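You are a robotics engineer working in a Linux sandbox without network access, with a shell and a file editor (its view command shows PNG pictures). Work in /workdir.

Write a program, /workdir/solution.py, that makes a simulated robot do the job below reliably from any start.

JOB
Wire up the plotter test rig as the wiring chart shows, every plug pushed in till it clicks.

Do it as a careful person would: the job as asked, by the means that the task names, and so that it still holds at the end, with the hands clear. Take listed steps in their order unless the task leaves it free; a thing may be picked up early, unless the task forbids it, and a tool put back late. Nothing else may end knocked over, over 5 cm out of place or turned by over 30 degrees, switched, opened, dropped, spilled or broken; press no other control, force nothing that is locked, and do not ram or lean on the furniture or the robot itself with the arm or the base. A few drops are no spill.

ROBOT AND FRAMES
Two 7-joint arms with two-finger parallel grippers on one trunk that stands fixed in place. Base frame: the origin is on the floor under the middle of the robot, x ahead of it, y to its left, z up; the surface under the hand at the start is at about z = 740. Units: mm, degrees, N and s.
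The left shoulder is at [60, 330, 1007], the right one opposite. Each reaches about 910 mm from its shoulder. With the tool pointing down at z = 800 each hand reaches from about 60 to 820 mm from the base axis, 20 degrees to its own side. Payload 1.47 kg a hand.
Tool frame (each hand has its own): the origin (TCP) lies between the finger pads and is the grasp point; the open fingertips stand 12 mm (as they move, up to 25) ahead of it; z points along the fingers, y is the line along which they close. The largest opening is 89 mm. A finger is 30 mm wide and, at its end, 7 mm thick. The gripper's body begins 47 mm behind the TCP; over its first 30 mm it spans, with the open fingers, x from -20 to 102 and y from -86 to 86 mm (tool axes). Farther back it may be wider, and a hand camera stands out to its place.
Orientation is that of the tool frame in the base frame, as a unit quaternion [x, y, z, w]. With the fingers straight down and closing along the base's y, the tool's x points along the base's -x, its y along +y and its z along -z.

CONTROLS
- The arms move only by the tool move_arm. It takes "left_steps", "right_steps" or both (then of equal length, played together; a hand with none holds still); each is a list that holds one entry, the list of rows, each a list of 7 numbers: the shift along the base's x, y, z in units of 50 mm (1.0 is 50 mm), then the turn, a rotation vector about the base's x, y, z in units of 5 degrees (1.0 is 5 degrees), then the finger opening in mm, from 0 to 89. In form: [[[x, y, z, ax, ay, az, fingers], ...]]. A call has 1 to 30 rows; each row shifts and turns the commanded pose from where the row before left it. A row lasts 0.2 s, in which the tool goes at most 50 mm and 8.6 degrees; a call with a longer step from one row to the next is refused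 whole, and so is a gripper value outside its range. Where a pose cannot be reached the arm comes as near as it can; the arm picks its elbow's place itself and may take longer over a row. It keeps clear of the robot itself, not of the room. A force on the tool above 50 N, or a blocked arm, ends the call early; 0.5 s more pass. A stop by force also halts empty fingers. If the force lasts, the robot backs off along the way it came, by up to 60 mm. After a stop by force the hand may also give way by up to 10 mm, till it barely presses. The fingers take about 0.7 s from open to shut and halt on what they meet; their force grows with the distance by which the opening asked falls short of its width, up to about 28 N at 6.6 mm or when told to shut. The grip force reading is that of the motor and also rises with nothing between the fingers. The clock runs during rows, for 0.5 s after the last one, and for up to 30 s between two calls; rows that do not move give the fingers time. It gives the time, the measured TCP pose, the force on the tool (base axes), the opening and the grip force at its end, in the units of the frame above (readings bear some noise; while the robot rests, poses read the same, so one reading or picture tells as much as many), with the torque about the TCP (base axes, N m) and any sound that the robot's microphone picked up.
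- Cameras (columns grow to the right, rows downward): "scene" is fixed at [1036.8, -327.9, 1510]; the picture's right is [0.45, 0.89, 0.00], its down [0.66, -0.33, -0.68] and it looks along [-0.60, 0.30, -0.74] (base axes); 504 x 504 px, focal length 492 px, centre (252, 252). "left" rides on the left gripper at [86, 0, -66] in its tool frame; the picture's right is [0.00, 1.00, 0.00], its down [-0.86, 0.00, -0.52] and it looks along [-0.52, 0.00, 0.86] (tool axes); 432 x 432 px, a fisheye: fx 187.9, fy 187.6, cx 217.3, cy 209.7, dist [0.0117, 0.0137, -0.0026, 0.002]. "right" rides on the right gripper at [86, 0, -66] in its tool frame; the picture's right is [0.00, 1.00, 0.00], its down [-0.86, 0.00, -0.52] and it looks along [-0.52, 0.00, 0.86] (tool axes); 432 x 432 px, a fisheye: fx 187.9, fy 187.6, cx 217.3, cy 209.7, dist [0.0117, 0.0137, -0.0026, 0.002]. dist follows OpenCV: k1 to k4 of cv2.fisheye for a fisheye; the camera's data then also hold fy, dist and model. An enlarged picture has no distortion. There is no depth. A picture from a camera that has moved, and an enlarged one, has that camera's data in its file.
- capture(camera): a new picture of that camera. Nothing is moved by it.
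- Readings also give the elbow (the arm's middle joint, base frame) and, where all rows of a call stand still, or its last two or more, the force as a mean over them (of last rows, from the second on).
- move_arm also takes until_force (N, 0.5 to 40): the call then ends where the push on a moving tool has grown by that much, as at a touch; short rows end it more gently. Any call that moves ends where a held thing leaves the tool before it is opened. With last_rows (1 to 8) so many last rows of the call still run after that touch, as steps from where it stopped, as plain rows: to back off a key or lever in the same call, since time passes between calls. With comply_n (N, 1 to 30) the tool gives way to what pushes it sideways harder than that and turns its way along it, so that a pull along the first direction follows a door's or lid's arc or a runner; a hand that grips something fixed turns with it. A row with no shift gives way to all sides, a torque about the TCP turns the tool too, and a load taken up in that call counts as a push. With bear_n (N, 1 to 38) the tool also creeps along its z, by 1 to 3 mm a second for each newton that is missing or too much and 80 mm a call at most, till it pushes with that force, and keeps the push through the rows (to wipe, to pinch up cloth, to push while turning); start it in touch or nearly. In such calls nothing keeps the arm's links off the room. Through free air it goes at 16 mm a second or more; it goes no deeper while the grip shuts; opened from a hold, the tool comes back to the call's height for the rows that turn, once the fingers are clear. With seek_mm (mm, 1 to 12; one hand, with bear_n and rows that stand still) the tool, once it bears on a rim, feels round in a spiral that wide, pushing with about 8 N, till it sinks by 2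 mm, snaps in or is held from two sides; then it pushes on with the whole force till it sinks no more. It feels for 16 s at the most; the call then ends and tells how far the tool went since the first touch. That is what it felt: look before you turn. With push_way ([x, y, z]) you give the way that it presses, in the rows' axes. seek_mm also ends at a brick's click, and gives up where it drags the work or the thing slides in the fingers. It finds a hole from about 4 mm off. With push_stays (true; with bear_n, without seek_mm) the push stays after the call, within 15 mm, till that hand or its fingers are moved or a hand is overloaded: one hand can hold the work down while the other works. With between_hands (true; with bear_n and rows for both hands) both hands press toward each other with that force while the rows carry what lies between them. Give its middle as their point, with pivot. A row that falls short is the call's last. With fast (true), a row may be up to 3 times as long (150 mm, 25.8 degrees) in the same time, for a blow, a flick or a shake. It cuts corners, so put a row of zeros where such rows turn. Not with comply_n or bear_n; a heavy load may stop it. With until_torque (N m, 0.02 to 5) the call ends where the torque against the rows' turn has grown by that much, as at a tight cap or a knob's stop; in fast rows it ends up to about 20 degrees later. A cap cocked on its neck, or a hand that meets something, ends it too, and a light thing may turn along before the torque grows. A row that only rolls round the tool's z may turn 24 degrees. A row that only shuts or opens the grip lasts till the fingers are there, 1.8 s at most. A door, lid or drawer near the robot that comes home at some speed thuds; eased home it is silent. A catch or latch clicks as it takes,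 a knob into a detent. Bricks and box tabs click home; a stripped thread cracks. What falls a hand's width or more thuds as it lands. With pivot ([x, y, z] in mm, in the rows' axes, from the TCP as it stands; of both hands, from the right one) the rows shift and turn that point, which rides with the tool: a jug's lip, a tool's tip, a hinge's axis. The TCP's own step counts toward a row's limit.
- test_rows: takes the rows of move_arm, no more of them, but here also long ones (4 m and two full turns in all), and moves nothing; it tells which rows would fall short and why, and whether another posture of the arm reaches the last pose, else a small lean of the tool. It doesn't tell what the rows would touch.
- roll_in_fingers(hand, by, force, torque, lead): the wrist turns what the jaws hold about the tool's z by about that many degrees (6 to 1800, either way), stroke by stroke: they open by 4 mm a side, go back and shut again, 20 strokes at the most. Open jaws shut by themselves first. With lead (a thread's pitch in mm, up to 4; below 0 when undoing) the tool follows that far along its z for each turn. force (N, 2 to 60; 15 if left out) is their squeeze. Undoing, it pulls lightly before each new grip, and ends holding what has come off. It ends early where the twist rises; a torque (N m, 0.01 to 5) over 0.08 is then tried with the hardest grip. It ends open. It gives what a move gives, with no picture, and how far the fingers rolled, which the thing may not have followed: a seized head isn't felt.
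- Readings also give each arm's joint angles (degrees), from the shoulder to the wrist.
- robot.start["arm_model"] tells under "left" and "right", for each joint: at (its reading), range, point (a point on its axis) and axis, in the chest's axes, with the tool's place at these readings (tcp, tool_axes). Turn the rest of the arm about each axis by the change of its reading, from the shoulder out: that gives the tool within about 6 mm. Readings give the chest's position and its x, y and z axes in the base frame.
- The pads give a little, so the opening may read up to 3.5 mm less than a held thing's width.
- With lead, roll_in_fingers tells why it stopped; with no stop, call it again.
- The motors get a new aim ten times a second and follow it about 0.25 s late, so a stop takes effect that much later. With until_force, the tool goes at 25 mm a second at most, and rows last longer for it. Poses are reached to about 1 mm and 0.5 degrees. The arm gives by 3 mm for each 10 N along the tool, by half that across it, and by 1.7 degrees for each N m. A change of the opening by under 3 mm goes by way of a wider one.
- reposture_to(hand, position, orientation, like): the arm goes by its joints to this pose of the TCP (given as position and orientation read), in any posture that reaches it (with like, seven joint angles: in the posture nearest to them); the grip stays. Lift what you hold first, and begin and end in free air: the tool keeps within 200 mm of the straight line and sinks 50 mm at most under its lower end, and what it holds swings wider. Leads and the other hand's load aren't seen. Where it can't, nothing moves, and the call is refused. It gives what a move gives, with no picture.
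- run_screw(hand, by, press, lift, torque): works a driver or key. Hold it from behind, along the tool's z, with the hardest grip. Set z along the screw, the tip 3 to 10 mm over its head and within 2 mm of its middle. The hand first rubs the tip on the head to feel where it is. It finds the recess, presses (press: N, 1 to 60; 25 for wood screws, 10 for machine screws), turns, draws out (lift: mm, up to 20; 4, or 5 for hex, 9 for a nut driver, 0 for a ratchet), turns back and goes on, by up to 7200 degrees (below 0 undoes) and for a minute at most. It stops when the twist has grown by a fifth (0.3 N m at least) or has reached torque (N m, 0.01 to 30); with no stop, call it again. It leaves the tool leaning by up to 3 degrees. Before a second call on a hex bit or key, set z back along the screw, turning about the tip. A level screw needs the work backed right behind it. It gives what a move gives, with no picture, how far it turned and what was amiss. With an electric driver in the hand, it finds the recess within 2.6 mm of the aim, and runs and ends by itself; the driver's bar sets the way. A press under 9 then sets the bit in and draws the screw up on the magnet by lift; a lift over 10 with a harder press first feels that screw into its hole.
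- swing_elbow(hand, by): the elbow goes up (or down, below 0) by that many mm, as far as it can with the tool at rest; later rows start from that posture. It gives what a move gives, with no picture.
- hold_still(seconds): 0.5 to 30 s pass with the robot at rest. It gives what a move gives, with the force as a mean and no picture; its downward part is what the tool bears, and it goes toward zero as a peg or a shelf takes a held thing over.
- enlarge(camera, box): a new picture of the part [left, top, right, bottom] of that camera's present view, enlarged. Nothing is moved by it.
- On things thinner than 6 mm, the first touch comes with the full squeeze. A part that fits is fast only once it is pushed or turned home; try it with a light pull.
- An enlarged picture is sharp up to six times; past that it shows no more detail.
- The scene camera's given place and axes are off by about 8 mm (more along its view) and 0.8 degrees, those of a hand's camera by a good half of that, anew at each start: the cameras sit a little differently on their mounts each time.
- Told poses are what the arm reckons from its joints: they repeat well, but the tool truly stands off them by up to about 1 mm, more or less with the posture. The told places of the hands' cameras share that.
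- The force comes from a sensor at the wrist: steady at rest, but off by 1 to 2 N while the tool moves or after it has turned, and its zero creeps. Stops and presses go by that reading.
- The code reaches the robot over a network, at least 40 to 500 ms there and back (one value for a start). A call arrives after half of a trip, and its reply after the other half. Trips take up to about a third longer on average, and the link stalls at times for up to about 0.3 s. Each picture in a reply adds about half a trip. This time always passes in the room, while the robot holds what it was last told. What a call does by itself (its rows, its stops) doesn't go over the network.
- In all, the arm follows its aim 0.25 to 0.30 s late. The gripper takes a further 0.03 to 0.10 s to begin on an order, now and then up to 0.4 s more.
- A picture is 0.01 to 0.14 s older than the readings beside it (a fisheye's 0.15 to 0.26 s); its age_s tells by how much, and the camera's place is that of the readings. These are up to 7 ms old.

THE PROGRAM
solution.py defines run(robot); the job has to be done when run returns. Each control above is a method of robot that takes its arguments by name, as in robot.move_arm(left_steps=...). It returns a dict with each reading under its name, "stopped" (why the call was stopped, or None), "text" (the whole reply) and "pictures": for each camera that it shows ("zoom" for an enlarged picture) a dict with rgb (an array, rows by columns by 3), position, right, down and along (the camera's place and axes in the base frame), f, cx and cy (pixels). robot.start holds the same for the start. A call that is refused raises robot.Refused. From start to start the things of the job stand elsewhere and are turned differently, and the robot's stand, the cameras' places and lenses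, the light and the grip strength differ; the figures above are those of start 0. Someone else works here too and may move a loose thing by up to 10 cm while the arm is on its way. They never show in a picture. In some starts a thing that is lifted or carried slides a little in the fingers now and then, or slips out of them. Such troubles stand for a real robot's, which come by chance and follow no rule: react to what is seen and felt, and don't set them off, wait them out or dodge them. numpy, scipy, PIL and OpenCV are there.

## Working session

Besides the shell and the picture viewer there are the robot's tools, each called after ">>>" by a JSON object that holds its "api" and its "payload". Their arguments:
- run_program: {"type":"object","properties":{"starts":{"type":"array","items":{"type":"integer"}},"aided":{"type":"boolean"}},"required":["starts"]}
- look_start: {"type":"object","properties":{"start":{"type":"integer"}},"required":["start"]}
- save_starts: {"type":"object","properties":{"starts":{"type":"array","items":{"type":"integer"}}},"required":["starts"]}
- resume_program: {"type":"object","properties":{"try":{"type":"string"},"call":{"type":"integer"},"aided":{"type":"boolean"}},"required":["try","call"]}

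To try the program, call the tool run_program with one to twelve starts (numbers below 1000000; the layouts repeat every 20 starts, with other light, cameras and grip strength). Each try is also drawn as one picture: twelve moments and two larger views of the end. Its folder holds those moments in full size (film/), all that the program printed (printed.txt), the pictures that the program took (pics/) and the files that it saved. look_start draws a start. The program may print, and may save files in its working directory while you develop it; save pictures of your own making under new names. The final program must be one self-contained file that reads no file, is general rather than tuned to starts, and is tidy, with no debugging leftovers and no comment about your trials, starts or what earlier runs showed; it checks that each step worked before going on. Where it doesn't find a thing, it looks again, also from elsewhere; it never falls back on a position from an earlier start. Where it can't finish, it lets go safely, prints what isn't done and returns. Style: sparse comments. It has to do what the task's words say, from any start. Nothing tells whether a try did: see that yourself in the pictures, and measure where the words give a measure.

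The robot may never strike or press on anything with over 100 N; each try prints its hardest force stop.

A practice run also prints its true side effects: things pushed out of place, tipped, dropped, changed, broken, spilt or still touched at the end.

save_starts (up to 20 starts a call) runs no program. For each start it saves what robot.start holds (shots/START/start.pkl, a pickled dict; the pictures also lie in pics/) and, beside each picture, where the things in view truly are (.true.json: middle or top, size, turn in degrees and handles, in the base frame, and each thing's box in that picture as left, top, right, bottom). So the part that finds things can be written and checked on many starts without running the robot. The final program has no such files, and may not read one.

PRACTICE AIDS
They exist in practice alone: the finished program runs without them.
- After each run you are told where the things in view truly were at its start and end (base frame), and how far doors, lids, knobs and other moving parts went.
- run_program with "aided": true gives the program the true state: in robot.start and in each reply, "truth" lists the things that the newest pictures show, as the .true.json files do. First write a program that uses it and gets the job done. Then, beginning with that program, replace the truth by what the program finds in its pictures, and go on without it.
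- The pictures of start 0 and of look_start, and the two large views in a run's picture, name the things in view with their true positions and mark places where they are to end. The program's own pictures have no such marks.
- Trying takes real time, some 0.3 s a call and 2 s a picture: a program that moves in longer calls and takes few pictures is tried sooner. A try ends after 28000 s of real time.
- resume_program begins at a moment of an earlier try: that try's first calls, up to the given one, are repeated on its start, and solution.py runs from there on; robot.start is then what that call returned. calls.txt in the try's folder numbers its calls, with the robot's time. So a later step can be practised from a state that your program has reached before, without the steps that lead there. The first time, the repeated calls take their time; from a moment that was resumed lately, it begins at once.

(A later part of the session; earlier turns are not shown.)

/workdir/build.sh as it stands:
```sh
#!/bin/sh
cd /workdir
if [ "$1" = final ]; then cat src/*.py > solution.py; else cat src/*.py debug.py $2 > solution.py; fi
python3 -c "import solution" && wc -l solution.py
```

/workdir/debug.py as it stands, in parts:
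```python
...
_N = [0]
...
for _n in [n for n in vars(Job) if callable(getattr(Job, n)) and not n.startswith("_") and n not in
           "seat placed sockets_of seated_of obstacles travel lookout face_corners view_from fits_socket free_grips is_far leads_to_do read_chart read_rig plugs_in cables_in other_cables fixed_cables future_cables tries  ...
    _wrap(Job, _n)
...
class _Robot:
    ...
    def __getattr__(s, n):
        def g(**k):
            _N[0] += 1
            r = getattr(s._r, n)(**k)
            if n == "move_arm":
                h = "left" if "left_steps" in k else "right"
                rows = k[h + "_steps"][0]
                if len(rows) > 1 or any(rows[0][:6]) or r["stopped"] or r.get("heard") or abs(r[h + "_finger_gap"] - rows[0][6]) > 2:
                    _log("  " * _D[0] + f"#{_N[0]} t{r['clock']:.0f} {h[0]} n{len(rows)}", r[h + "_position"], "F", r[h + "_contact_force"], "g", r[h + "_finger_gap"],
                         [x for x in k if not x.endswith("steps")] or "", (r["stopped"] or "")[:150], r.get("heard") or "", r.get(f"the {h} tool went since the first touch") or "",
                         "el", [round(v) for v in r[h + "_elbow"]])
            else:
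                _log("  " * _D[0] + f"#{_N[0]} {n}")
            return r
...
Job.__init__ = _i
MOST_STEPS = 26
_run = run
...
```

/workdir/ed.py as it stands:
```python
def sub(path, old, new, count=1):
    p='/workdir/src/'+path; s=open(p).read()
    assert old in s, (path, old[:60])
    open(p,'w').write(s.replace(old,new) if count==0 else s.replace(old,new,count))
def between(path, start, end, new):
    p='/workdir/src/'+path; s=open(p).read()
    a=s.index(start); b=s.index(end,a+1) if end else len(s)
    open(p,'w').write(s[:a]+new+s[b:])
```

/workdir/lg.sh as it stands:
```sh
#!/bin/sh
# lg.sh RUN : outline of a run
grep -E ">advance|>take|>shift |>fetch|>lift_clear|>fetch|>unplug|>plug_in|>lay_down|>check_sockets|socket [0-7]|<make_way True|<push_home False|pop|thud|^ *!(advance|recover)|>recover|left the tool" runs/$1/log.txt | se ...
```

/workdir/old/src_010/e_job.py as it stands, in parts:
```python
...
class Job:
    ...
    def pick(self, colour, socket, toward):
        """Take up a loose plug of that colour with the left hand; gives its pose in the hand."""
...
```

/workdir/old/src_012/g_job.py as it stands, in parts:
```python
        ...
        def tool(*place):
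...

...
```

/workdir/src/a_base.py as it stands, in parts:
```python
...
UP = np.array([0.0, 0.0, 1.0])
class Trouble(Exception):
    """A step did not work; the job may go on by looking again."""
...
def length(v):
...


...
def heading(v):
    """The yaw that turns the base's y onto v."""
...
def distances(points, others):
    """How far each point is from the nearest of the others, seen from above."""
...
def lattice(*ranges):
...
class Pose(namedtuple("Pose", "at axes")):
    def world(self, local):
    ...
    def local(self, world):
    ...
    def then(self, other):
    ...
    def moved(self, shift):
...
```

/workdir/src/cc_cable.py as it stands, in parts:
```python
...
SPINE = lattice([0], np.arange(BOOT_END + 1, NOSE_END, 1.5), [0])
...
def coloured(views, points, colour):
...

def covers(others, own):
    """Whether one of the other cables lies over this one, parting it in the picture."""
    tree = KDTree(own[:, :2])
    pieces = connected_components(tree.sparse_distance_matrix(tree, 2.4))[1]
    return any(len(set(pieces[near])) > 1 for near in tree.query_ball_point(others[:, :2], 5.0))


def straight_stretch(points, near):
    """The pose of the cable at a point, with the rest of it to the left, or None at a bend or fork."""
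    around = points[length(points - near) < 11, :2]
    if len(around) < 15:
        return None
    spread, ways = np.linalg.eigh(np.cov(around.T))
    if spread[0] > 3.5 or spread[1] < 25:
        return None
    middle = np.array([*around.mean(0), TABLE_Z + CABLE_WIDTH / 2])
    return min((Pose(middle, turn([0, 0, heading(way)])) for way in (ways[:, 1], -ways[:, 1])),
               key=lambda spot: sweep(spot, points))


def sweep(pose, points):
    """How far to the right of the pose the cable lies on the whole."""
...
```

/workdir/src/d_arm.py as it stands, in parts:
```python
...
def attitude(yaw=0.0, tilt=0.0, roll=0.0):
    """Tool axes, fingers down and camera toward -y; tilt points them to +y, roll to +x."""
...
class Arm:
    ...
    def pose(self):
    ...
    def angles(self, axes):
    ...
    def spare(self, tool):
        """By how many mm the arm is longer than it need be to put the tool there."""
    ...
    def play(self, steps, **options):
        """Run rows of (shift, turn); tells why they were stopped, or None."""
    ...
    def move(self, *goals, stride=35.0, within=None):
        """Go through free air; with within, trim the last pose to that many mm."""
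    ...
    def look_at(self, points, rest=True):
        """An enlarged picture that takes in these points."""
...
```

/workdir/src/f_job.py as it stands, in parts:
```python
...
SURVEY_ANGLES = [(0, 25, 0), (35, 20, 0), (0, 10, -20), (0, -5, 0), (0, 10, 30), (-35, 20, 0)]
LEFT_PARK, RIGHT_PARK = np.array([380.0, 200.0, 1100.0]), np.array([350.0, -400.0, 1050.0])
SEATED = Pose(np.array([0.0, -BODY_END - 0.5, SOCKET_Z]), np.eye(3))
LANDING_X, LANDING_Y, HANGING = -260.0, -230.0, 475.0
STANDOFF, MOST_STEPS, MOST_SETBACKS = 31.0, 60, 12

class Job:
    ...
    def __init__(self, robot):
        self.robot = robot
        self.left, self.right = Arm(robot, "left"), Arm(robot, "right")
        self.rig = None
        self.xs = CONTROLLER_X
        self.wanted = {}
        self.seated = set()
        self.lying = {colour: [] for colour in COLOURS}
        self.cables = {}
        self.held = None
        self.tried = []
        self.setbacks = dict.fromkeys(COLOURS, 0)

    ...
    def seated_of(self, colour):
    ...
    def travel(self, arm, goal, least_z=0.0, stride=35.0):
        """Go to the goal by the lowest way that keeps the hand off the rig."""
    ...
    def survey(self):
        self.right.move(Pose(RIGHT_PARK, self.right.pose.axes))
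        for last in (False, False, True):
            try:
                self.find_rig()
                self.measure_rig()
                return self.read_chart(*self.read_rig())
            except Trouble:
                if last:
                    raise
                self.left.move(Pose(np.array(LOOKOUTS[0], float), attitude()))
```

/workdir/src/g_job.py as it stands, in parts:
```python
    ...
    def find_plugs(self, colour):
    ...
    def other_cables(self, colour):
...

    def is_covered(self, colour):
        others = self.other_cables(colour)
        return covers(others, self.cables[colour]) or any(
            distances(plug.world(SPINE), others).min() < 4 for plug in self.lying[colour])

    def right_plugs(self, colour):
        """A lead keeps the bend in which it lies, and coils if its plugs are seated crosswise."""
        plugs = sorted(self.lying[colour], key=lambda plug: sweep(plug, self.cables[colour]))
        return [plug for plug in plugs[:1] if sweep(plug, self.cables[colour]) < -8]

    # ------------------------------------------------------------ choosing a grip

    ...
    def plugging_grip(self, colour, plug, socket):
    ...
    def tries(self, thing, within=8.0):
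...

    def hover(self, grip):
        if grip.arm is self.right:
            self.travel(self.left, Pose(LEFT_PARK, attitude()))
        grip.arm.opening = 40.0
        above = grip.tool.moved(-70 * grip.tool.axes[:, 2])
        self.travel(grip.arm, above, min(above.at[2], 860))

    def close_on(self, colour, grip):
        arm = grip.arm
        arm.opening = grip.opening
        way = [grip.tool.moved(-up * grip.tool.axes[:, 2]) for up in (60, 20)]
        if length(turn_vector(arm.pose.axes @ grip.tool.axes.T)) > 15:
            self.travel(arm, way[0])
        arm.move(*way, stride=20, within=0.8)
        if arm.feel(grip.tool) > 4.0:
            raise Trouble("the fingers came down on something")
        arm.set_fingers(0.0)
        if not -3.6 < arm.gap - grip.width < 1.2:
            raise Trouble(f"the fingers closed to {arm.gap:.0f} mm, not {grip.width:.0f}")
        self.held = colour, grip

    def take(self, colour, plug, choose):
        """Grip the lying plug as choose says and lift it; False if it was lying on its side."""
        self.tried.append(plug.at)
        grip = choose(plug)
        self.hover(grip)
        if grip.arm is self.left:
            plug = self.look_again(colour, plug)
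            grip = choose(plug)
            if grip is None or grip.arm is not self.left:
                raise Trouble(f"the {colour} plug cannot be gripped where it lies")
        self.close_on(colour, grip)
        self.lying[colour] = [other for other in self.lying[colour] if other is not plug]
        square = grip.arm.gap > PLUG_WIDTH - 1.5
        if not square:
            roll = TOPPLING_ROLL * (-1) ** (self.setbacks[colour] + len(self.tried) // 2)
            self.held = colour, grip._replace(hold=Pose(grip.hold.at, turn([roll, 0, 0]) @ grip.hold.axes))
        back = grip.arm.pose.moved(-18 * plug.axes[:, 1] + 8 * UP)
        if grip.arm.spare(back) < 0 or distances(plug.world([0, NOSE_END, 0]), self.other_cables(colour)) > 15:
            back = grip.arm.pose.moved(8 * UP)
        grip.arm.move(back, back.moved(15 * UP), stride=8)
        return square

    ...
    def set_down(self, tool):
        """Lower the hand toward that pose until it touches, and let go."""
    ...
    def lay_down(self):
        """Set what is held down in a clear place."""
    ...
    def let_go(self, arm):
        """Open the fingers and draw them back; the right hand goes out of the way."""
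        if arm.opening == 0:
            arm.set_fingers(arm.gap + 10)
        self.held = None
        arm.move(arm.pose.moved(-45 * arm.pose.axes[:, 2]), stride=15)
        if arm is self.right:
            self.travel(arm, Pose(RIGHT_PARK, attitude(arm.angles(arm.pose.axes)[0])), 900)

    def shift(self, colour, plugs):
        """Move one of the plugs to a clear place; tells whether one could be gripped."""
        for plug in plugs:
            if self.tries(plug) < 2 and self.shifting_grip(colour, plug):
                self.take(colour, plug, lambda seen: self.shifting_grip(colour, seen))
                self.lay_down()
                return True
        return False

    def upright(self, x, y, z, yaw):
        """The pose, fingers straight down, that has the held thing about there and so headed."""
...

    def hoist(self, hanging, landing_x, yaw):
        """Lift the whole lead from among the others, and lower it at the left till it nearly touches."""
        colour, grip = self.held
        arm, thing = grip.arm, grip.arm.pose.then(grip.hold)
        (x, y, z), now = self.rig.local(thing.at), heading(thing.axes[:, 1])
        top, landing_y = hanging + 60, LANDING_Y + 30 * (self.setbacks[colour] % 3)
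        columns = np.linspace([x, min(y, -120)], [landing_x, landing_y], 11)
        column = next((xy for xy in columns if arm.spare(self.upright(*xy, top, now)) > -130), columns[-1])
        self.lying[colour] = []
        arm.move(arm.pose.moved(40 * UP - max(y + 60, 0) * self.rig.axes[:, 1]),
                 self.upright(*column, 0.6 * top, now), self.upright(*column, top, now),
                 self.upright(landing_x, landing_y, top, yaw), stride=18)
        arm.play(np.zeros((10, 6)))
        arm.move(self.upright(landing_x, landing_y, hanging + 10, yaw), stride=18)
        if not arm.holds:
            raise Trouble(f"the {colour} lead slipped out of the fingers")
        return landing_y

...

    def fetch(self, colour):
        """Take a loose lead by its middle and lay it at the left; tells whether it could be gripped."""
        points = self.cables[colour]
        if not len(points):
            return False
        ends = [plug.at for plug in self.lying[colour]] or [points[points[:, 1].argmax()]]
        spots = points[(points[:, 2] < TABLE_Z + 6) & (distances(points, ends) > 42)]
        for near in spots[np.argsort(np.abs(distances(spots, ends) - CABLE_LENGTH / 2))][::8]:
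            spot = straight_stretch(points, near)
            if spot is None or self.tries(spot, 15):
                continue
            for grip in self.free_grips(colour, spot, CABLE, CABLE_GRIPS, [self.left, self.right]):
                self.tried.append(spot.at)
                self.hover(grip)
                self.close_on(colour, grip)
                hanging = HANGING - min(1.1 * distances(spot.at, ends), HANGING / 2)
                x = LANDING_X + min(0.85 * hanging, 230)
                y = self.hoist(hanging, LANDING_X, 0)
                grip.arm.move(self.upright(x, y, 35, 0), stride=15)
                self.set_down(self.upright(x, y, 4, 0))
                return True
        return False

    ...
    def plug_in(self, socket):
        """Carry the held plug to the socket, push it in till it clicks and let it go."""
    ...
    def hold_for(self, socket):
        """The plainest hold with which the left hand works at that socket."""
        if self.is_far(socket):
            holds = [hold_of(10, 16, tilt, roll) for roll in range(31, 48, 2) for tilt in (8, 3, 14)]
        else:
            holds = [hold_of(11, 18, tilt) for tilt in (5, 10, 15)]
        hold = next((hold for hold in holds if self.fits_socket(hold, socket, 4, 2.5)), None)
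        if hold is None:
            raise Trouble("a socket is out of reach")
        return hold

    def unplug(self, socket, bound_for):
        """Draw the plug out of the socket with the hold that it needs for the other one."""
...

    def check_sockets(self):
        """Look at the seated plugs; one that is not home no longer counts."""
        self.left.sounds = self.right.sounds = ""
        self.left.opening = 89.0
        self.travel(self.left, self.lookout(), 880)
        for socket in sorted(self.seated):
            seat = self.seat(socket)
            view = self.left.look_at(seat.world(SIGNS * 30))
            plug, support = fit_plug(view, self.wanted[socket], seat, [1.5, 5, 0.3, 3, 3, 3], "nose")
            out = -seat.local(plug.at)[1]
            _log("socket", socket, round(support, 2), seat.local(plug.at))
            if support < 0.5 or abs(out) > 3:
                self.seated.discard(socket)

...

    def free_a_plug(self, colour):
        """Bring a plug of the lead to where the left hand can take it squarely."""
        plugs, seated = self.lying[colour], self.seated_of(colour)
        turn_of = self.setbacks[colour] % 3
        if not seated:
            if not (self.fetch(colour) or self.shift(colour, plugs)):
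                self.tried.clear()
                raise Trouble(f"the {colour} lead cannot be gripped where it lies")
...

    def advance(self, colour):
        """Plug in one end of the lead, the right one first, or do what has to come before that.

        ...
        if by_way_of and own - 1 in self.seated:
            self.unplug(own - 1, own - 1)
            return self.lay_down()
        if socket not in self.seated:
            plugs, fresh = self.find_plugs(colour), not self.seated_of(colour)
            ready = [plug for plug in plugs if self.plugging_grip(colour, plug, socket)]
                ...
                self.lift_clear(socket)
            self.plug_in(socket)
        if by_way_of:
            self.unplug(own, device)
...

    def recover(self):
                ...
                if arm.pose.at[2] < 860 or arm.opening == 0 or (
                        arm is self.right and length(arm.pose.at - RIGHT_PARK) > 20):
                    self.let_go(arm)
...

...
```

View /workdir/v/a9.png

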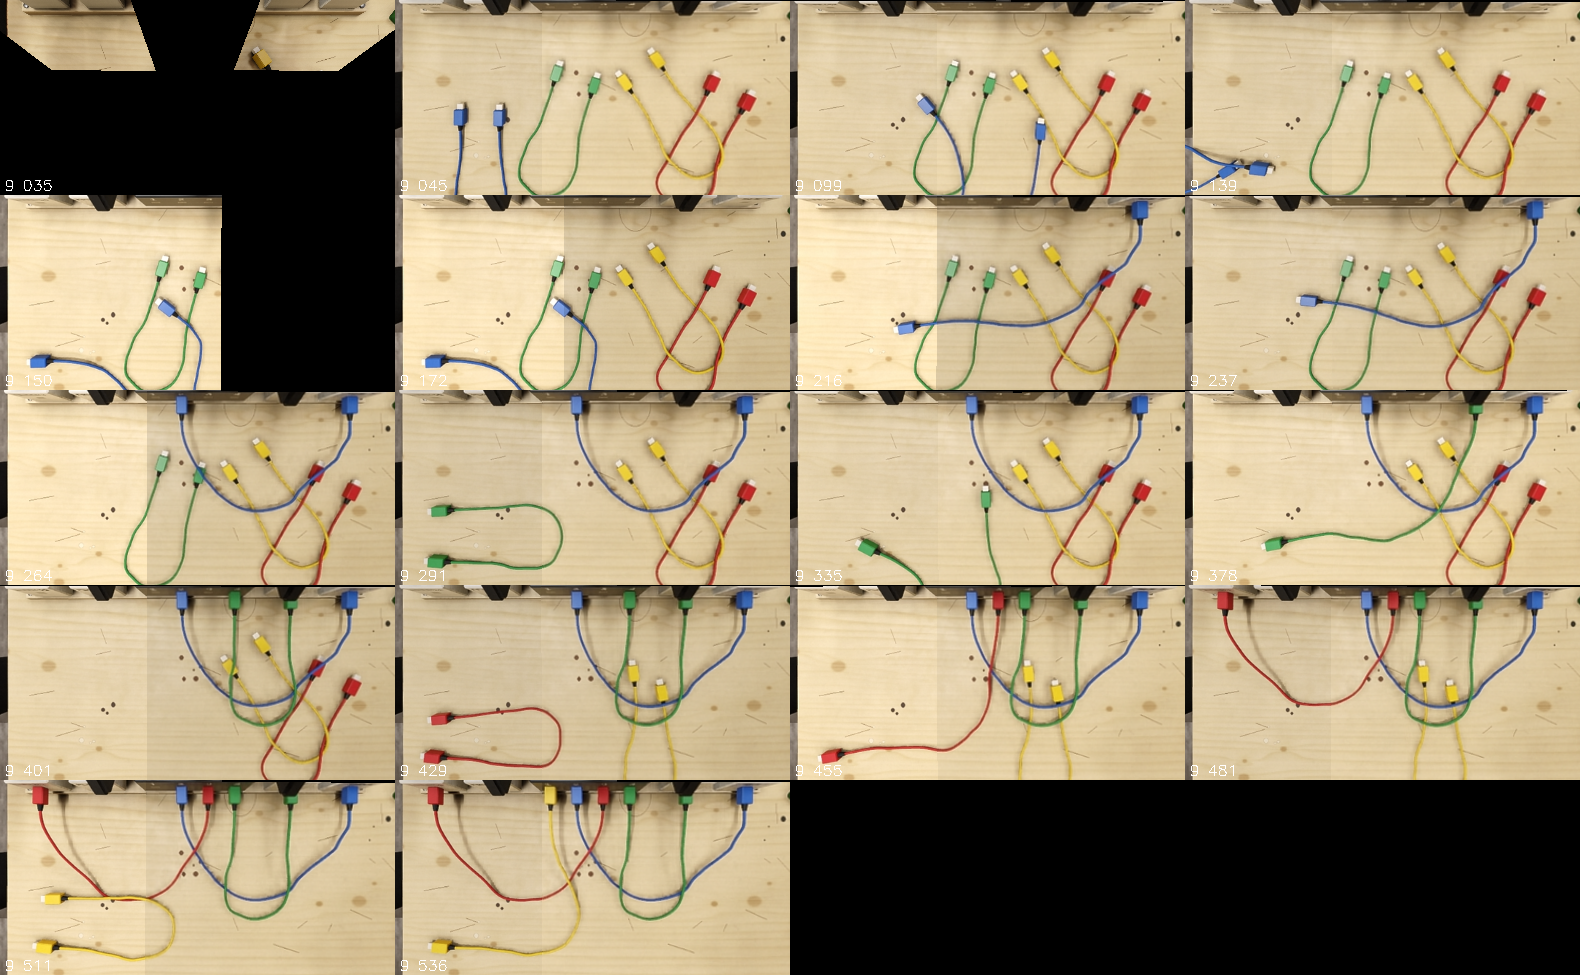

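View /workdir/v/a.png

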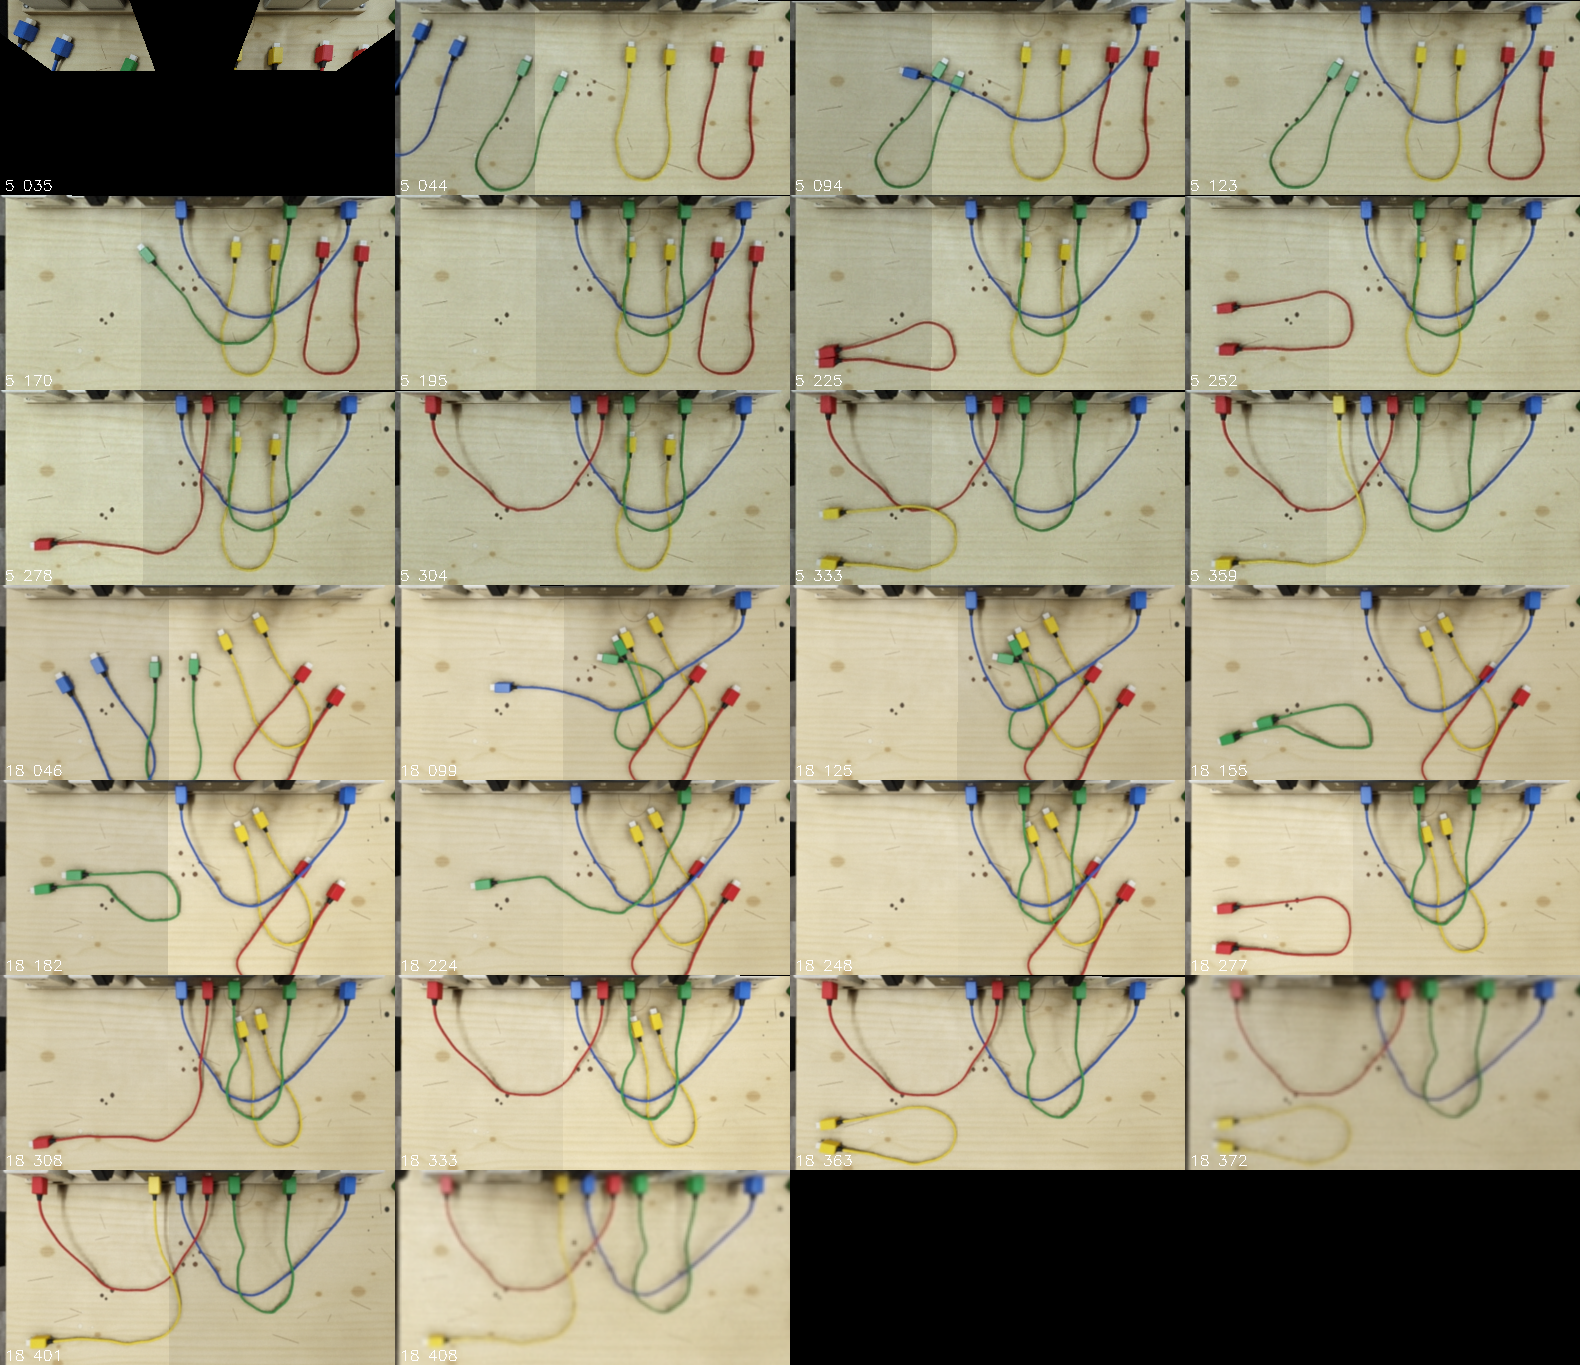

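```bash
cd /workdir && f=runs/016_start9/log.txt; n=$(grep -n "right arm did not" $f | head -1 | cut -d: -f1); sed -n "$((n-14)),$((n+24))p" $f | cut -c1-170 | grep -v "^ *[<!]"; grep -n -B12 "!measure_hold" $f | cut -c1-190 | grep -v "^[0-9]*- *[<]"; grep -B8 "left the tool" $f | head -12 | cut -c1-170
```

```text
    >right_plugs [blue]
    >free_a_plug [blue]
      >fetch [blue]
        >hover [G(right [ 562.8 -129.7  764.7] [30.5  0.  -0. ] o18 h[-0.   0.  22.4] sp175)]
          #102 t130 l n8 [379.7, 200.8, 1099.0] F [-0.5, 0.3, -0.3] g 88.7     el [17, 422, 1287]
          #103 t137 r n30 [562.8, -129.0, 833.3] F [-0.3, -0.3, 0.2] g 40.0     el [202, -251, 1256]
        >close_on [blue, G(right [ 562.8 -129.7  764.7] [30.5  0.  -0. ] o18 h[-0.   0.  22.4] sp175)]
          #104 t138 r n3 [562.5, -130.3, 784.5] F [-0.7, 0.0, 0.2] g 18.0     el [220, -237, 1240]
          #105 t140 r n4 [562.6, -129.6, 765.4] F [0.1, -0.1, 0.5] g 18.0 ['until_force'] stopped in row 4 (right hand): the force on the tool changed by as much as was a
          #106 t141 r n1 [562.6, -129.6, 765.4] F [0.0, -0.1, 0.0] g 3.2     el [229, -233, 1232]
        >hoist [264.99, -260.00, 0]
          #107 t148 r n30 [442.8, -37.4, 1086.9] F [0.3, 0.1, -0.1] g 3.2     el [105, -296, 1299]
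          #108 t151 r n9 [360.8, 26.3, 1086.7] F [36.0, -24.5, -2.4] g 3.2     el [88, -299, 1302]
  >recover []
    >lay_down []
      #109 t154 r n14 [334.2, 45.3, 813.7] F [0.2, -0.1, -0.1] g 3.2     el [128, -237, 1281]
    >let_go [right]
      #111 t157 r n3 [330.2, 47.1, 858.6] F [0.4, 0.1, -0.1] g 13.3     el [111, -257, 1291]
      #112 t162 r n16 [351.3, -398.0, 1050.0] F [0.2, 0.2, -0.2] g 13.3     el [-72, -436, 1252]
  >advance [blue]
    >find_plugs [blue]
      >look_over [blue, 0]
        #113 t164 l n8 [595.0, 184.8, 970.4] F [-0.7, -0.7, -0.4] g 88.7     el [183, 265, 1270]
        #115 enlarge
        #117 enlarge
        >close_look [blue, P([389.5 -48.8 746.5] [ -0.   -0.  -98.2])]
          #119 enlarge
          fits 0.83 0.82 0.84 0.80
        >close_look [blue, P([337.4 -48.7 746.5] [  0.   0. -55.])]
          #121 enlarge
          fits 0.16 0.31 0.26 0.33
93-        #65 t81 l n1 [556.7, 187.3, 808.3] F [0.0, -0.1, -0.4] g 30.8     el [132, 163, 1243]
94-        #66 t82 l n5 [567.9, 190.2, 791.4] F [0.5, 0.2, 0.1] g 30.8 ['until_force']    el [155, 165, 1236]
95-        #67 t84 l n1 [567.7, 190.2, 791.4] F [0.1, 0.3, 0.1] g 20.4     el [155, 165, 1236]
96-      #68 t86 l n8 [567.9, 159.2, 791.4] F [0.1, 0.6, -0.1] g 18.9   pop  el [143, 147, 1226]
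97-    >plug_in [7]
98-      #69 t90 l n17 [823.2, 158.3, 792.0] F [-0.2, 0.1, 0.0] g 16.0     el [303, 176, 1082]
99-      >line_up [7]
100-        #70 t91 l n1 [822.6, 157.0, 790.8] F [0.0, -0.2, 0.0] g 16.0     el [303, 175, 1081]
101-        #71 t92 l n1 [822.6, 157.2, 790.8] F [0.0, 0.3, 0.0] g 16.0     el [303, 175, 1081]
102-        #72 enlarge
103-        >measure_hold [V]
104-          fits 0.55 0.55 0.41 0.51 0.42 0.41 0.49 0.43 0.47 0.23 0.59 0.55 0.52 0.14 0.17 0.39 0.39 0.16 0.15 0.15 0.52 0.24 0.51 0.24 0.22 0.16 0.10 0.11 0.14 0.14
105:          !measure_hold the blue plug is not seen between the fingers
--
536-        #276 t412 l n1 [637.0, 186.6, 808.1] F [-0.2, -0.3, -0.4] g 30.8     el [254, 373, 1229]
537-        #277 t414 l n4 [647.2, 189.5, 791.3] F [0.0, 0.1, 0.3] g 30.8 ['until_force']    el [267, 374, 1216]
538-        #278 t415 l n1 [647.2, 189.6, 791.6] F [-0.2, 0.2, 0.2] g 20.4     el [267, 374, 1216]
539-      #279 t417 l n8 [648.2, 158.4, 791.6] F [-0.1, 0.3, 0.5] g 20.4   pop  el [276, 365, 1209]
540-    >plug_in [6]
541-      #280 t420 l n9 [731.6, 157.6, 791.8] F [-0.3, 0.6, 0.0] g 16.3     el [314, 357, 1160]
542-      >line_up [6]
543-        #281 t421 l n1 [732.8, 158.5, 791.1] F [0.2, 0.5, 0.0] g 16.3     el [315, 358, 1159]
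544-        #282 t422 l n1 [732.6, 158.5, 791.1] F [0.0, 0.6, 0.0] g 16.3     el [315, 358, 1159]
545-        #283 enlarge
546-        >measure_hold [V]
547-          fits 0.58 0.52 0.37 0.18 0.26 0.53 0.53 0.33 0.20 0.26 0.57 0.16 0.41 0.33 0.37 0.34 0.55 0.23 0.57 0.15 0.28 0.19 0.44 0.26 0.14 0.20 0.38 0.19 0.13 0.18
548:          !measure_hold the green plug is not seen between the fingers
        #192 t281 l n1 [472.1, 13.3, 788.2] F [0.1, -0.2, 0.0] g 27.5     el [205, 252, 1255]
        #193 t282 l n1 [470.3, 12.7, 787.8] F [0.2, -0.1, 0.4] g 27.5     el [203, 251, 1256]
        #194 t283 l n1 [471.5, 12.1, 786.9] F [0.8, -0.1, 0.2] g 27.5     el [206, 252, 1255]
        #195 t285 l n4 [472.7, 13.0, 768.0] F [-0.2, 0.1, 0.7] g 27.5 ['until_force']    el [215, 246, 1247]
        #196 t286 l n1 [472.7, 13.1, 769.3] F [-0.3, 0.1, 0.3] g 16.0     el [214, 247, 1247]
      #197 t287 l n3 [472.4, 13.5, 791.4] F [-0.2, 0.1, -0.3] g 16.0     el [203, 253, 1256]
    <take True
    >plug_in [1]
      #198 t289 l n17 [500.1, 53.1, 831.2] F [0.6, -0.4, -0.8] g 0.0  stopped in row 8 (left hand): the held thing left the tool; the commanded pose is now the measured o
      !plug_in the left arm did not get there (stopped in row 8 (left hand): the held thing left the tool; the commanded pose is now the measured one)
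    !advance the left arm did not get there (stopped in row 8 (left hand): the held thing left the tool; the commanded pose is now the measured one)
```

```bash
cd /workdir && python3 - <<'E'
from ed import *
g='g_job.py'
between('cc_cable.py','def covers(','def straight_stretch(','')
sub('f_job.py','LEFT_PARK, RIGHT_PARK = np.array([380.0, 200.0, 1100.0]), np.array([350.0, -400.0, 1050.0])','LEFT_PARK = Pose(np.array([330.0, 440.0, 1130.0]), attitude(20))\nRIGHT_PARK = Pose(np.array([330.0, -540.0, 1080.0]), attitude(60))')
sub('f_job.py','self.right.move(Pose(RIGHT_PARK, self.right.pose.axes))','self.right.move(RIGHT_PARK)')
sub('f_job.py','''        self.held = None
''','''        self.held = None
        self.on_top = None
''')
sub('f_job.py','STANDOFF, MOST_STEPS, MOST_SETBACKS = 31.0, 60, 12','STANDOFF, MOST_STEPS, MOST_SETBACKS = 31.0, 100, 20')
sub(g,'self.travel(self.left, Pose(LEFT_PARK, attitude()))','self.travel(self.left, LEFT_PARK, 1060)')
sub(g,'self.travel(arm, Pose(RIGHT_PARK, attitude(arm.angles(arm.pose.axes)[0])), 900)','self.travel(arm, RIGHT_PARK, 900)')
sub(g,'length(arm.pose.at - RIGHT_PARK) > 20','length(arm.pose.at - RIGHT_PARK.at) > 20')
between(g,'    def is_covered(','    def right_plugs(','''    def is_crossed(self, colour):
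        """Whether another cable may lie over this lead."""
        own = np.vstack([self.cables[colour], *(plug.world(SPINE) for plug in self.lying[colour])])
        return colour != self.on_top and distances(own, self.other_cables(colour)).min(initial=np.inf) < 5

''')
between(g,'    def hover(','    def close_on(','''    def hover(self, colour, grip):
        """Bring the hand over the thing and see that it is still there."""
        if grip.arm is self.right:
            self.travel(self.left, LEFT_PARK, 1060)
        grip.arm.opening = 40.0
        above = grip.tool.moved(-70 * grip.tool.axes[:, 2])
        self.travel(grip.arm, above, min(above.at[2], 860))
        around = grip.tool.then(grip.hold).at + lattice(range(-10, 11), range(-10, 11), [0])
        if coloured([grip.arm.look_at(around)], around, colour).mean() < 0.05:
            raise Trouble(f"the {colour} lead is no longer where it was seen")

''')
sub(g,'self.hover(grip)','self.hover(colour, grip)',0)
between(g,'    def hoist(','    def fetch(','''    def hoist(self, hanging):
        """Lift the held lead from among the others, and lay it on top of them with its plugs to the left."""
        colour, grip = self.held
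        arm, thing = grip.arm, grip.arm.pose.then(grip.hold)
        (x, y, _), yaw, top = self.rig.local(thing.at), heading(thing.axes[:, 1]), hanging + 60
        landing = np.array([LANDING_X, LANDING_Y + 30 * (self.setbacks[colour] % 3)])
        columns = np.linspace([x, min(y, -120)], landing, 11)
        column = next((xy for xy in columns if arm.spare(self.upright(*xy, top, yaw)) > -130), landing)
        self.lying[colour] = []
        arm.move(arm.pose.moved(40 * UP), self.upright(*column, 0.6 * top, yaw), self.upright(*column, top, yaw),
                 self.upright(*landing, top, 0), stride=18)
        arm.play(np.zeros((10, 6)))
        end = landing + [min(0.85 * hanging, 230), 0]
        arm.move(self.upright(*landing, hanging + 10, 0), self.upright(*end, 35, 0), stride=15)
        self.on_top = colour
        self.set_down(self.upright(*end, 4, 0))

''')
between(g,'                hanging = HANGING - min','                return True','''                self.hoist(HANGING - min(1.1 * distances(spot.at, ends), HANGING / 2))
''')
sub(g,'"""Take a loose lead by its middle and lay it at the left; tells whether it could be gripped."""','"""Take a loose lead by its middle and lay it out afresh; tells whether it could be gripped."""')
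sub(g,'for roll in range(31, 48, 2) for tilt in (8, 3, 14)]','for roll in (37, 39, 35, 33, 41, 31, 43, 45) for tilt in (8, 3, 14)]')
between(g,'    def free_a_plug(','    def advance(','''    def pick(self, colour, socket):
        """Take a plug for the socket, or else improve how the lead lies; tells whether one is held."""
        plugs, seated = self.find_plugs(colour), self.seated_of(colour)
        ready = [plug for plug in plugs if self.plugging_grip(colour, plug, socket)]
        first = [plug for plug in (ready if seated else self.right_plugs(colour))
                 if not self.tries(plug) and any(plug is other for other in ready)]
        tidy = not self.is_crossed(colour) and (len(ready) == 2 or colour == self.on_top)
        if seated and not (first and tidy):
            if not (tidy and len(self.tried) < 3 and self.shift(colour, plugs)):
                self.take_out(seated[0])
        elif not (first and tidy) and self.fetch(colour):
            pass
        elif first:
            if not self.take(colour, first[0], lambda seen: self.plugging_grip(colour, seen, socket)):
                raise Trouble(f"the {colour} plug was lying on its side")
            self.on_top = colour
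            return True
        elif not self.shift(colour, plugs):
            self.tried.clear()
            raise Trouble(f"the {colour} lead cannot be gripped where it lies")
        self.setbacks[colour] += 1
        return False

''')
sub(g,'''            self.unplug(own - 1, own - 1)
            return self.lay_down()
''','''            return self.take_out(own - 1)
''')
between(g,'''            plugs, fresh = self.find_plugs(colour)''','''            self.plug_in(socket)
        if by_way_of''','''            if not self.pick(colour, socket):
                return
''')
sub(g,'''    def check_sockets(''','''    def take_out(self, socket):
        self.unplug(socket, socket)
        self.lay_down()
        self.on_top = None

    def check_sockets(''')
E
grep -n "connected_components\|KDTree" src/*.py; sed -i 's/>lift_clear|>fetch|/>take_out|/' lg.sh
```

```text
src/a_base.py:13:from scipy.sparse.csgraph import connected_components
src/a_base.py:14:from scipy.spatial import KDTree
src/a_base.py:55:    return np.minimum(KDTree(others[:, :2]).query(points[..., :2])[0], 1e4)
```

```bash
cd /workdir && python3 - <<'E'
from ed import *
g='g_job.py'
sub('a_base.py','from scipy.sparse.csgraph import connected_components\n','')
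between(g,'    def pick(','    def advance(','''    def rearrange(self, colour, must):
        """Change how the lead lies, so that its next plug can be taken; tells whether that was done."""
        seated = self.seated_of(colour)
        if not seated:
            return self.fetch(colour) or (must and self.shift(colour))
        if self.is_crossed(colour) or len(self.tried) > 2 or not self.shift(colour):
            self.take_out(seated[0])
        return True

    def pick(self, colour, socket):
        """Take a plug for the socket, or else rearrange the lead; tells whether one is held."""
        plugs, seated = self.find_plugs(colour), self.seated_of(colour)
        ready = [plug for plug in plugs if self.plugging_grip(colour, plug, socket)]
        first = [plug for plug in ready if not self.tries(plug) and (seated or self.is_right_one(colour, plug))]
        free = colour == self.on_top or (len(ready + seated) == 2 and not self.is_crossed(colour))
        if not (first and free) and self.rearrange(colour, not first):
            self.setbacks[colour] += 1
            return False
        if not first:
            self.tried.clear()
            raise Trouble(f"the {colour} lead cannot be gripped where it lies")
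        if not self.take(colour, first[0], lambda seen: self.plugging_grip(colour, seen, socket)):
            raise Trouble(f"the {colour} plug was lying on its side")
        self.on_top = colour
        return True

''')
between(g,'    def right_plugs(','    # ------------------------------------------------------------ choosing a grip','''    def is_right_one(self, colour, plug):
        """A lead keeps the bend in which it lies, and coils if its plugs are seated crosswise."""
        points = self.cables[colour]
        return sweep(plug, points) <= min(-8, *(sweep(other, points) for other in self.lying[colour]))

''')
sub(g,'''    def shift(self, colour, plugs):
        """Move one of the plugs to a clear place; tells whether one could be gripped."""
        for plug in plugs:''','''    def shift(self, colour):
        """Move one of the lead's plugs to a clear place; tells whether one could be gripped."""
        for plug in self.lying[colour]:''')
E
sed -i 's/ hold_for upright".split/ hold_for upright is_right_one".split/' debug.py
python3 - <<'E'
s=open('/workdir/debug.py').read()
s=s.replace('''            if n == "move_arm":
''','''            if n == "move_arm":
                for h in ("left", "right"):
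                    if np.linalg.norm(r[h + "_contact_force"]) > 22: print("FORCE", _N[0], h, r[h + "_contact_force"])
''',1)
s=s.replace("MOST_STEPS = 26","MOST_STEPS = 36")
open('/workdir/debug.py','w').write(s)
E
./build.sh
```

```text
1495 solution.py
```

>>> {"api": "run_program", "payload": {"starts": [2,3,4,6,7,8]}}

```text
start 2: the program ran to its end; ended at 1354 s after 799 calls; force stops 0; side effects: none; picture: runs/017_start2/film.png
truly, at the start (base frame, mm): yellow lead middle [548.0, -58.0, 743.0]; yellow plug middle [576.0, 69.0, 746.0], turned -26.0 degrees; yellow plug middle [634.0, 38.0, 746.0], turned -26.0 degrees; blue lead middle [357.0, -50.0, 743.0]; blue plug middle [334.0, 77.0, 746.0], turned -4.0 degrees; blue plug middle [399.0, 72.0, 746.0], turned -4.0 degrees; red lead middle [708.0, -98.0, 743.0]; red plug middle [693.0, 31.0, 746.0], turned -8.0 degrees; red plug middle [759.0, 21.0, 746.0], turned -8.0 degrees; green lead middle [507.0, -61.0, 745.0]; green plug middle [458.0, 52.0, 746.0], turned 9.0 degrees; green plug middle [514.0, 72.0, 747.0], turned 9.0 degrees; wiring chart middle [506.0, 297.0, 873.0], turned 0.0 degrees
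truly, at the end (base frame, mm): yellow lead middle [449.0, -22.0, 759.0]; yellow plug middle [400.0, 101.0, 779.0], turned 0.0 degrees; yellow plug middle [485.0, 101.0, 778.0], turned 0.0 degrees; blue lead middle [651.0, -9.0, 757.0]; blue plug middle [526.0, 101.0, 778.0], turned 1.0 degrees; blue plug middle [779.0, 101.0, 778.0], turned -3.0 degrees; red lead middle [437.0, -9.0, 759.0]; red plug middle [310.0, 101.0, 779.0], turned 1.0 degrees; red plug middle [565.0, 101.0, 778.0], turned -1.0 degrees; green lead middle [634.0, -20.0, 761.0]; green plug middle [605.0, 101.0, 778.0], turned 0.0 degrees; green plug middle [690.0, 101.0, 778.0], turned -1.0 degrees; wiring chart middle [506.0, 297.0, 873.0], turned 0.0 degrees
Trying again: the fingers closed to 21 mm, not 16.
Trying again: the green lead is no longer where it was seen.
Trying again: the green lead is no longer where it was seen.
Trying again: the fingers closed to 0 mm, not 4.
Trying again: the fingers closed to 0 mm, not 4.
Trying again: the fingers closed to 0 mm, not 4.
seated [0, 1, 2, 3, 4, 5, 6, 7] t 1354

start 3: the program ran to its end; ended at 547 s after 382 calls; force stops 0; side effects: none; picture: runs/017_start3/film.png
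truly, at the start (base frame, mm): yellow lead middle [567.0, -76.0, 743.0]; yellow plug middle [547.0, 52.0, 746.0], turned -6.0 degrees; yellow plug middle [613.0, 45.0, 746.0], turned -6.0 degrees; blue lead middle [353.0, -108.0, 743.0]; blue plug middle [334.0, 20.0, 746.0], turned -6.0 degrees; blue plug middle [399.0, 13.0, 746.0], turned -6.0 degrees; red lead middle [730.0, -55.0, 743.0]; red plug middle [679.0, 64.0, 746.0], turned 9.0 degrees; red plug middle [744.0, 74.0, 746.0], turned 9.0 degrees; green lead middle [456.0, -48.0, 743.0]; green plug middle [404.0, 76.0, 746.0], turned -3.0 degrees; green plug middle [470.0, 72.0, 746.0], turned -3.0 degrees; wiring chart middle [528.0, 290.0, 873.0], turned -1.0 degrees
truly, at the end (base frame, mm): yellow lead middle [447.0, -22.0, 760.0]; yellow plug middle [400.0, 101.0, 779.0], turned 0.0 degrees; yellow plug middle [485.0, 101.0, 778.0], turned 0.0 degrees; blue lead middle [652.0, -9.0, 757.0]; blue plug middle [526.0, 101.0, 778.0], turned 1.0 degrees; blue plug middle [779.0, 101.0, 778.0], turned -2.0 degrees; red lead middle [438.0, -9.0, 759.0]; red plug middle [310.0, 101.0, 778.0], turned 1.0 degrees; red plug middle [565.0, 101.0, 778.0], turned -1.0 degrees; green lead middle [669.0, -18.0, 758.0]; green plug middle [605.0, 101.0, 778.0], turned 0.0 degrees; green plug middle [690.0, 101.0, 778.0], turned 0.0 degrees; wiring chart middle [527.0, 291.0, 873.0], turned -1.0 degrees
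seated [0, 1, 2, 3, 4, 5, 6, 7] t 547

start 4: the program ran to its end; ended at 3 s after 1 calls; force stops 0; side effects: none; picture: runs/017_start4/film.png
truly, at the start (base frame, mm): yellow lead middle [666.0, -185.0, 744.0]; yellow plug middle [576.0, -94.0, 747.0], turned 28.0 degrees; yellow plug middle [632.0, -59.0, 747.0], turned 30.0 degrees; blue lead middle [286.0, -174.0, 743.0]; blue plug middle [320.0, -49.0, 746.0], turned -30.0 degrees; blue plug middle [377.0, -82.0, 746.0], turned -30.0 degrees; red lead middle [662.0, -160.0, 744.0]; red plug middle [714.0, -41.0, 746.0], turned -39.0 degrees; red plug middle [767.0, -84.0, 746.0], turned -38.0 degrees; green lead middle [402.0, -136.0, 743.0]; green plug middle [437.0, -9.0, 746.0], turned -36.0 degrees; green plug middle [491.0, -48.0, 746.0], turned -36.0 degrees; wiring chart middle [530.0, 245.0, 873.0], turned 1.0 degrees
truly, at the end (base frame, mm): yellow lead middle [666.0, -185.0, 744.0]; yellow plug middle [576.0, -94.0, 747.0], turned 28.0 degrees; yellow plug middle [632.0, -59.0, 747.0], turned 30.0 degrees; blue lead middle [286.0, -174.0, 743.0]; blue plug middle [320.0, -49.0, 746.0], turned -30.0 degrees; blue plug middle [377.0, -82.0, 746.0], turned -30.0 degrees; red lead middle [662.0, -160.0, 744.0]; red plug middle [714.0, -41.0, 746.0], turned -39.0 degrees; red plug middle [767.0, -84.0, 746.0], turned -38.0 degrees; green lead middle [402.0, -136.0, 743.0]; green plug middle [437.0, -9.0, 746.0], turned -36.0 degrees; green plug middle [491.0, -48.0, 746.0], turned -36.0 degrees; wiring chart middle [530.0, 245.0, 873.0], turned 1.0 degrees
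Stopped: the right arm did not get there (it fell short).
Not fully plugged in: red, yellow, green, blue
seated [] t 0

start 6: the program ran to its end; ended at 739 s after 422 calls; force stops 0; side effects: none; picture: runs/017_start6/film.png
truly, at the start (base frame, mm): yellow lead middle [609.0, -113.0, 743.0]; yellow plug middle [605.0, 17.0, 746.0], turned -5.0 degrees; yellow plug middle [661.0, 2.0, 746.0], turned -9.0 degrees; blue lead middle [332.0, -105.0, 744.0]; blue plug middle [351.0, 25.0, 746.0], turned -19.0 degrees; blue plug middle [409.0, -5.0, 746.0], turned -22.0 degrees; red lead middle [723.0, -138.0, 743.0]; red plug middle [757.0, -15.0, 746.0], turned -25.0 degrees; red plug middle [814.0, -44.0, 746.0], turned -34.0 degrees; green lead middle [432.0, -98.0, 744.0]; green plug middle [459.0, 19.0, 746.0], turned -31.0 degrees; green plug middle [523.0, 6.0, 746.0], turned -26.0 degrees; wiring chart middle [559.0, 288.0, 873.0], turned 1.0 degrees
truly, at the end (base frame, mm): yellow lead middle [498.0, -22.0, 760.0]; yellow plug middle [450.0, 101.0, 779.0], turned 0.0 degrees; yellow plug middle [535.0, 101.0, 779.0], turned 0.0 degrees; blue lead middle [705.0, -9.0, 757.0]; blue plug middle [576.0, 101.0, 778.0], turned 1.0 degrees; blue plug middle [829.0, 101.0, 778.0], turned -2.0 degrees; red lead middle [488.0, -9.0, 759.0]; red plug middle [360.0, 101.0, 779.0], turned 1.0 degrees; red plug middle [615.0, 101.0, 778.0], turned -1.0 degrees; green lead middle [696.0, -22.0, 758.0]; green plug middle [655.0, 101.0, 778.0], turned 0.0 degrees; green plug middle [740.0, 100.0, 778.0], turned 0.0 degrees; wiring chart middle [559.0, 288.0, 873.0], turned 1.0 degrees
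seated [0, 1, 2, 3, 4, 5, 6, 7] t 738

start 7: the program ran to its end; ended at 707 s after 434 calls; force stops 0; side effects: none; picture: runs/017_start7/film.png
truly, at the start (base frame, mm): yellow lead middle [724.0, -92.0, 743.0]; yellow plug middle [643.0, 9.0, 746.0], turned 24.0 degrees; yellow plug middle [704.0, 36.0, 746.0], turned 24.0 degrees; blue lead middle [427.0, -97.0, 743.0]; blue plug middle [357.0, 12.0, 746.0], turned 18.0 degrees; blue plug middle [420.0, 32.0, 746.0], turned 18.0 degrees; red lead middle [826.0, -36.0, 743.0]; red plug middle [794.0, 89.0, 746.0], turned -1.0 degrees; red plug middle [860.0, 89.0, 746.0], turned -1.0 degrees; green lead middle [535.0, -149.0, 743.0]; green plug middle [507.0, -23.0, 746.0], turned -2.0 degrees; green plug middle [573.0, -25.0, 746.0], turned -2.0 degrees; wiring chart middle [611.0, 296.0, 873.0], turned 0.0 degrees
truly, at the end (base frame, mm): yellow lead middle [499.0, -22.0, 759.0]; yellow plug middle [450.0, 101.0, 778.0], turned 0.0 degrees; yellow plug middle [535.0, 101.0, 778.0], turned 0.0 degrees; blue lead middle [703.0, -9.0, 757.0]; blue plug middle [575.0, 101.0, 778.0], turned 1.0 degrees; blue plug middle [829.0, 101.0, 778.0], turned -2.0 degrees; red lead middle [488.0, -9.0, 759.0]; red plug middle [360.0, 101.0, 779.0], turned 1.0 degrees; red plug middle [615.0, 101.0, 778.0], turned -1.0 degrees; green lead middle [697.0, -22.0, 759.0]; green plug middle [655.0, 101.0, 778.0], turned 0.0 degrees; green plug middle [740.0, 101.0, 778.0], turned -1.0 degrees; wiring chart middle [611.0, 296.0, 873.0], turned 0.0 degrees
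Trying again: the red lead cannot be gripped where it lies.
Trying again: the red lead cannot be gripped where it lies.
Trying again: the red lead cannot be gripped where it lies.
Trying again: the red lead cannot be gripped where it lies.
seated [0, 1, 2, 3, 4, 5, 6, 7] t 706

start 8: the program ran to its end; ended at 789 s after 479 calls; force stops 0; side effects: none; picture: runs/017_start8/film.png
truly, at the start (base frame, mm): yellow lead middle [684.0, -98.0, 743.0]; yellow plug middle [656.0, 28.0, 746.0], turned -2.0 degrees; yellow plug middle [722.0, 26.0, 746.0], turned -2.0 degrees; blue lead middle [490.0, -223.0, 739.0]; blue plug middle [453.0, -100.0, 746.0], turned 2.0 degrees; blue plug middle [519.0, -97.0, 746.0], turned 2.0 degrees; red lead middle [771.0, -46.0, 743.0]; red plug middle [753.0, 88.0, 746.0], turned -20.0 degrees; red plug middle [815.0, 65.0, 746.0], turned -20.0 degrees; green lead middle [496.0, -37.0, 746.0]; green plug middle [500.0, 81.0, 746.0], turned -20.0 degrees; green plug middle [562.0, 58.0, 746.0], turned -20.0 degrees; wiring chart middle [613.0, 291.0, 873.0], turned 0.0 degrees
truly, at the end (base frame, mm): yellow lead middle [498.0, -22.0, 759.0]; yellow plug middle [450.0, 101.0, 779.0], turned 0.0 degrees; yellow plug middle [535.0, 101.0, 778.0], turned 0.0 degrees; blue lead middle [701.0, -9.0, 758.0]; blue plug middle [575.0, 101.0, 778.0], turned 1.0 degrees; blue plug middle [830.0, 101.0, 778.0], turned 0.0 degrees; red lead middle [496.0, -8.0, 760.0]; red plug middle [360.0, 101.0, 779.0], turned 1.0 degrees; red plug middle [615.0, 101.0, 778.0], turned -1.0 degrees; green lead middle [695.0, -11.0, 758.0]; green plug middle [655.0, 101.0, 778.0], turned 0.0 degrees; green plug middle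 [740.0, 101.0, 778.0], turned -1.0 degrees; wiring chart middle [613.0, 291.0, 873.0], turned 0.0 degrees
Trying again: the fingers closed to 0 mm, not 4.
seated [0, 1, 2, 3, 4, 5, 6, 7] t 789
```

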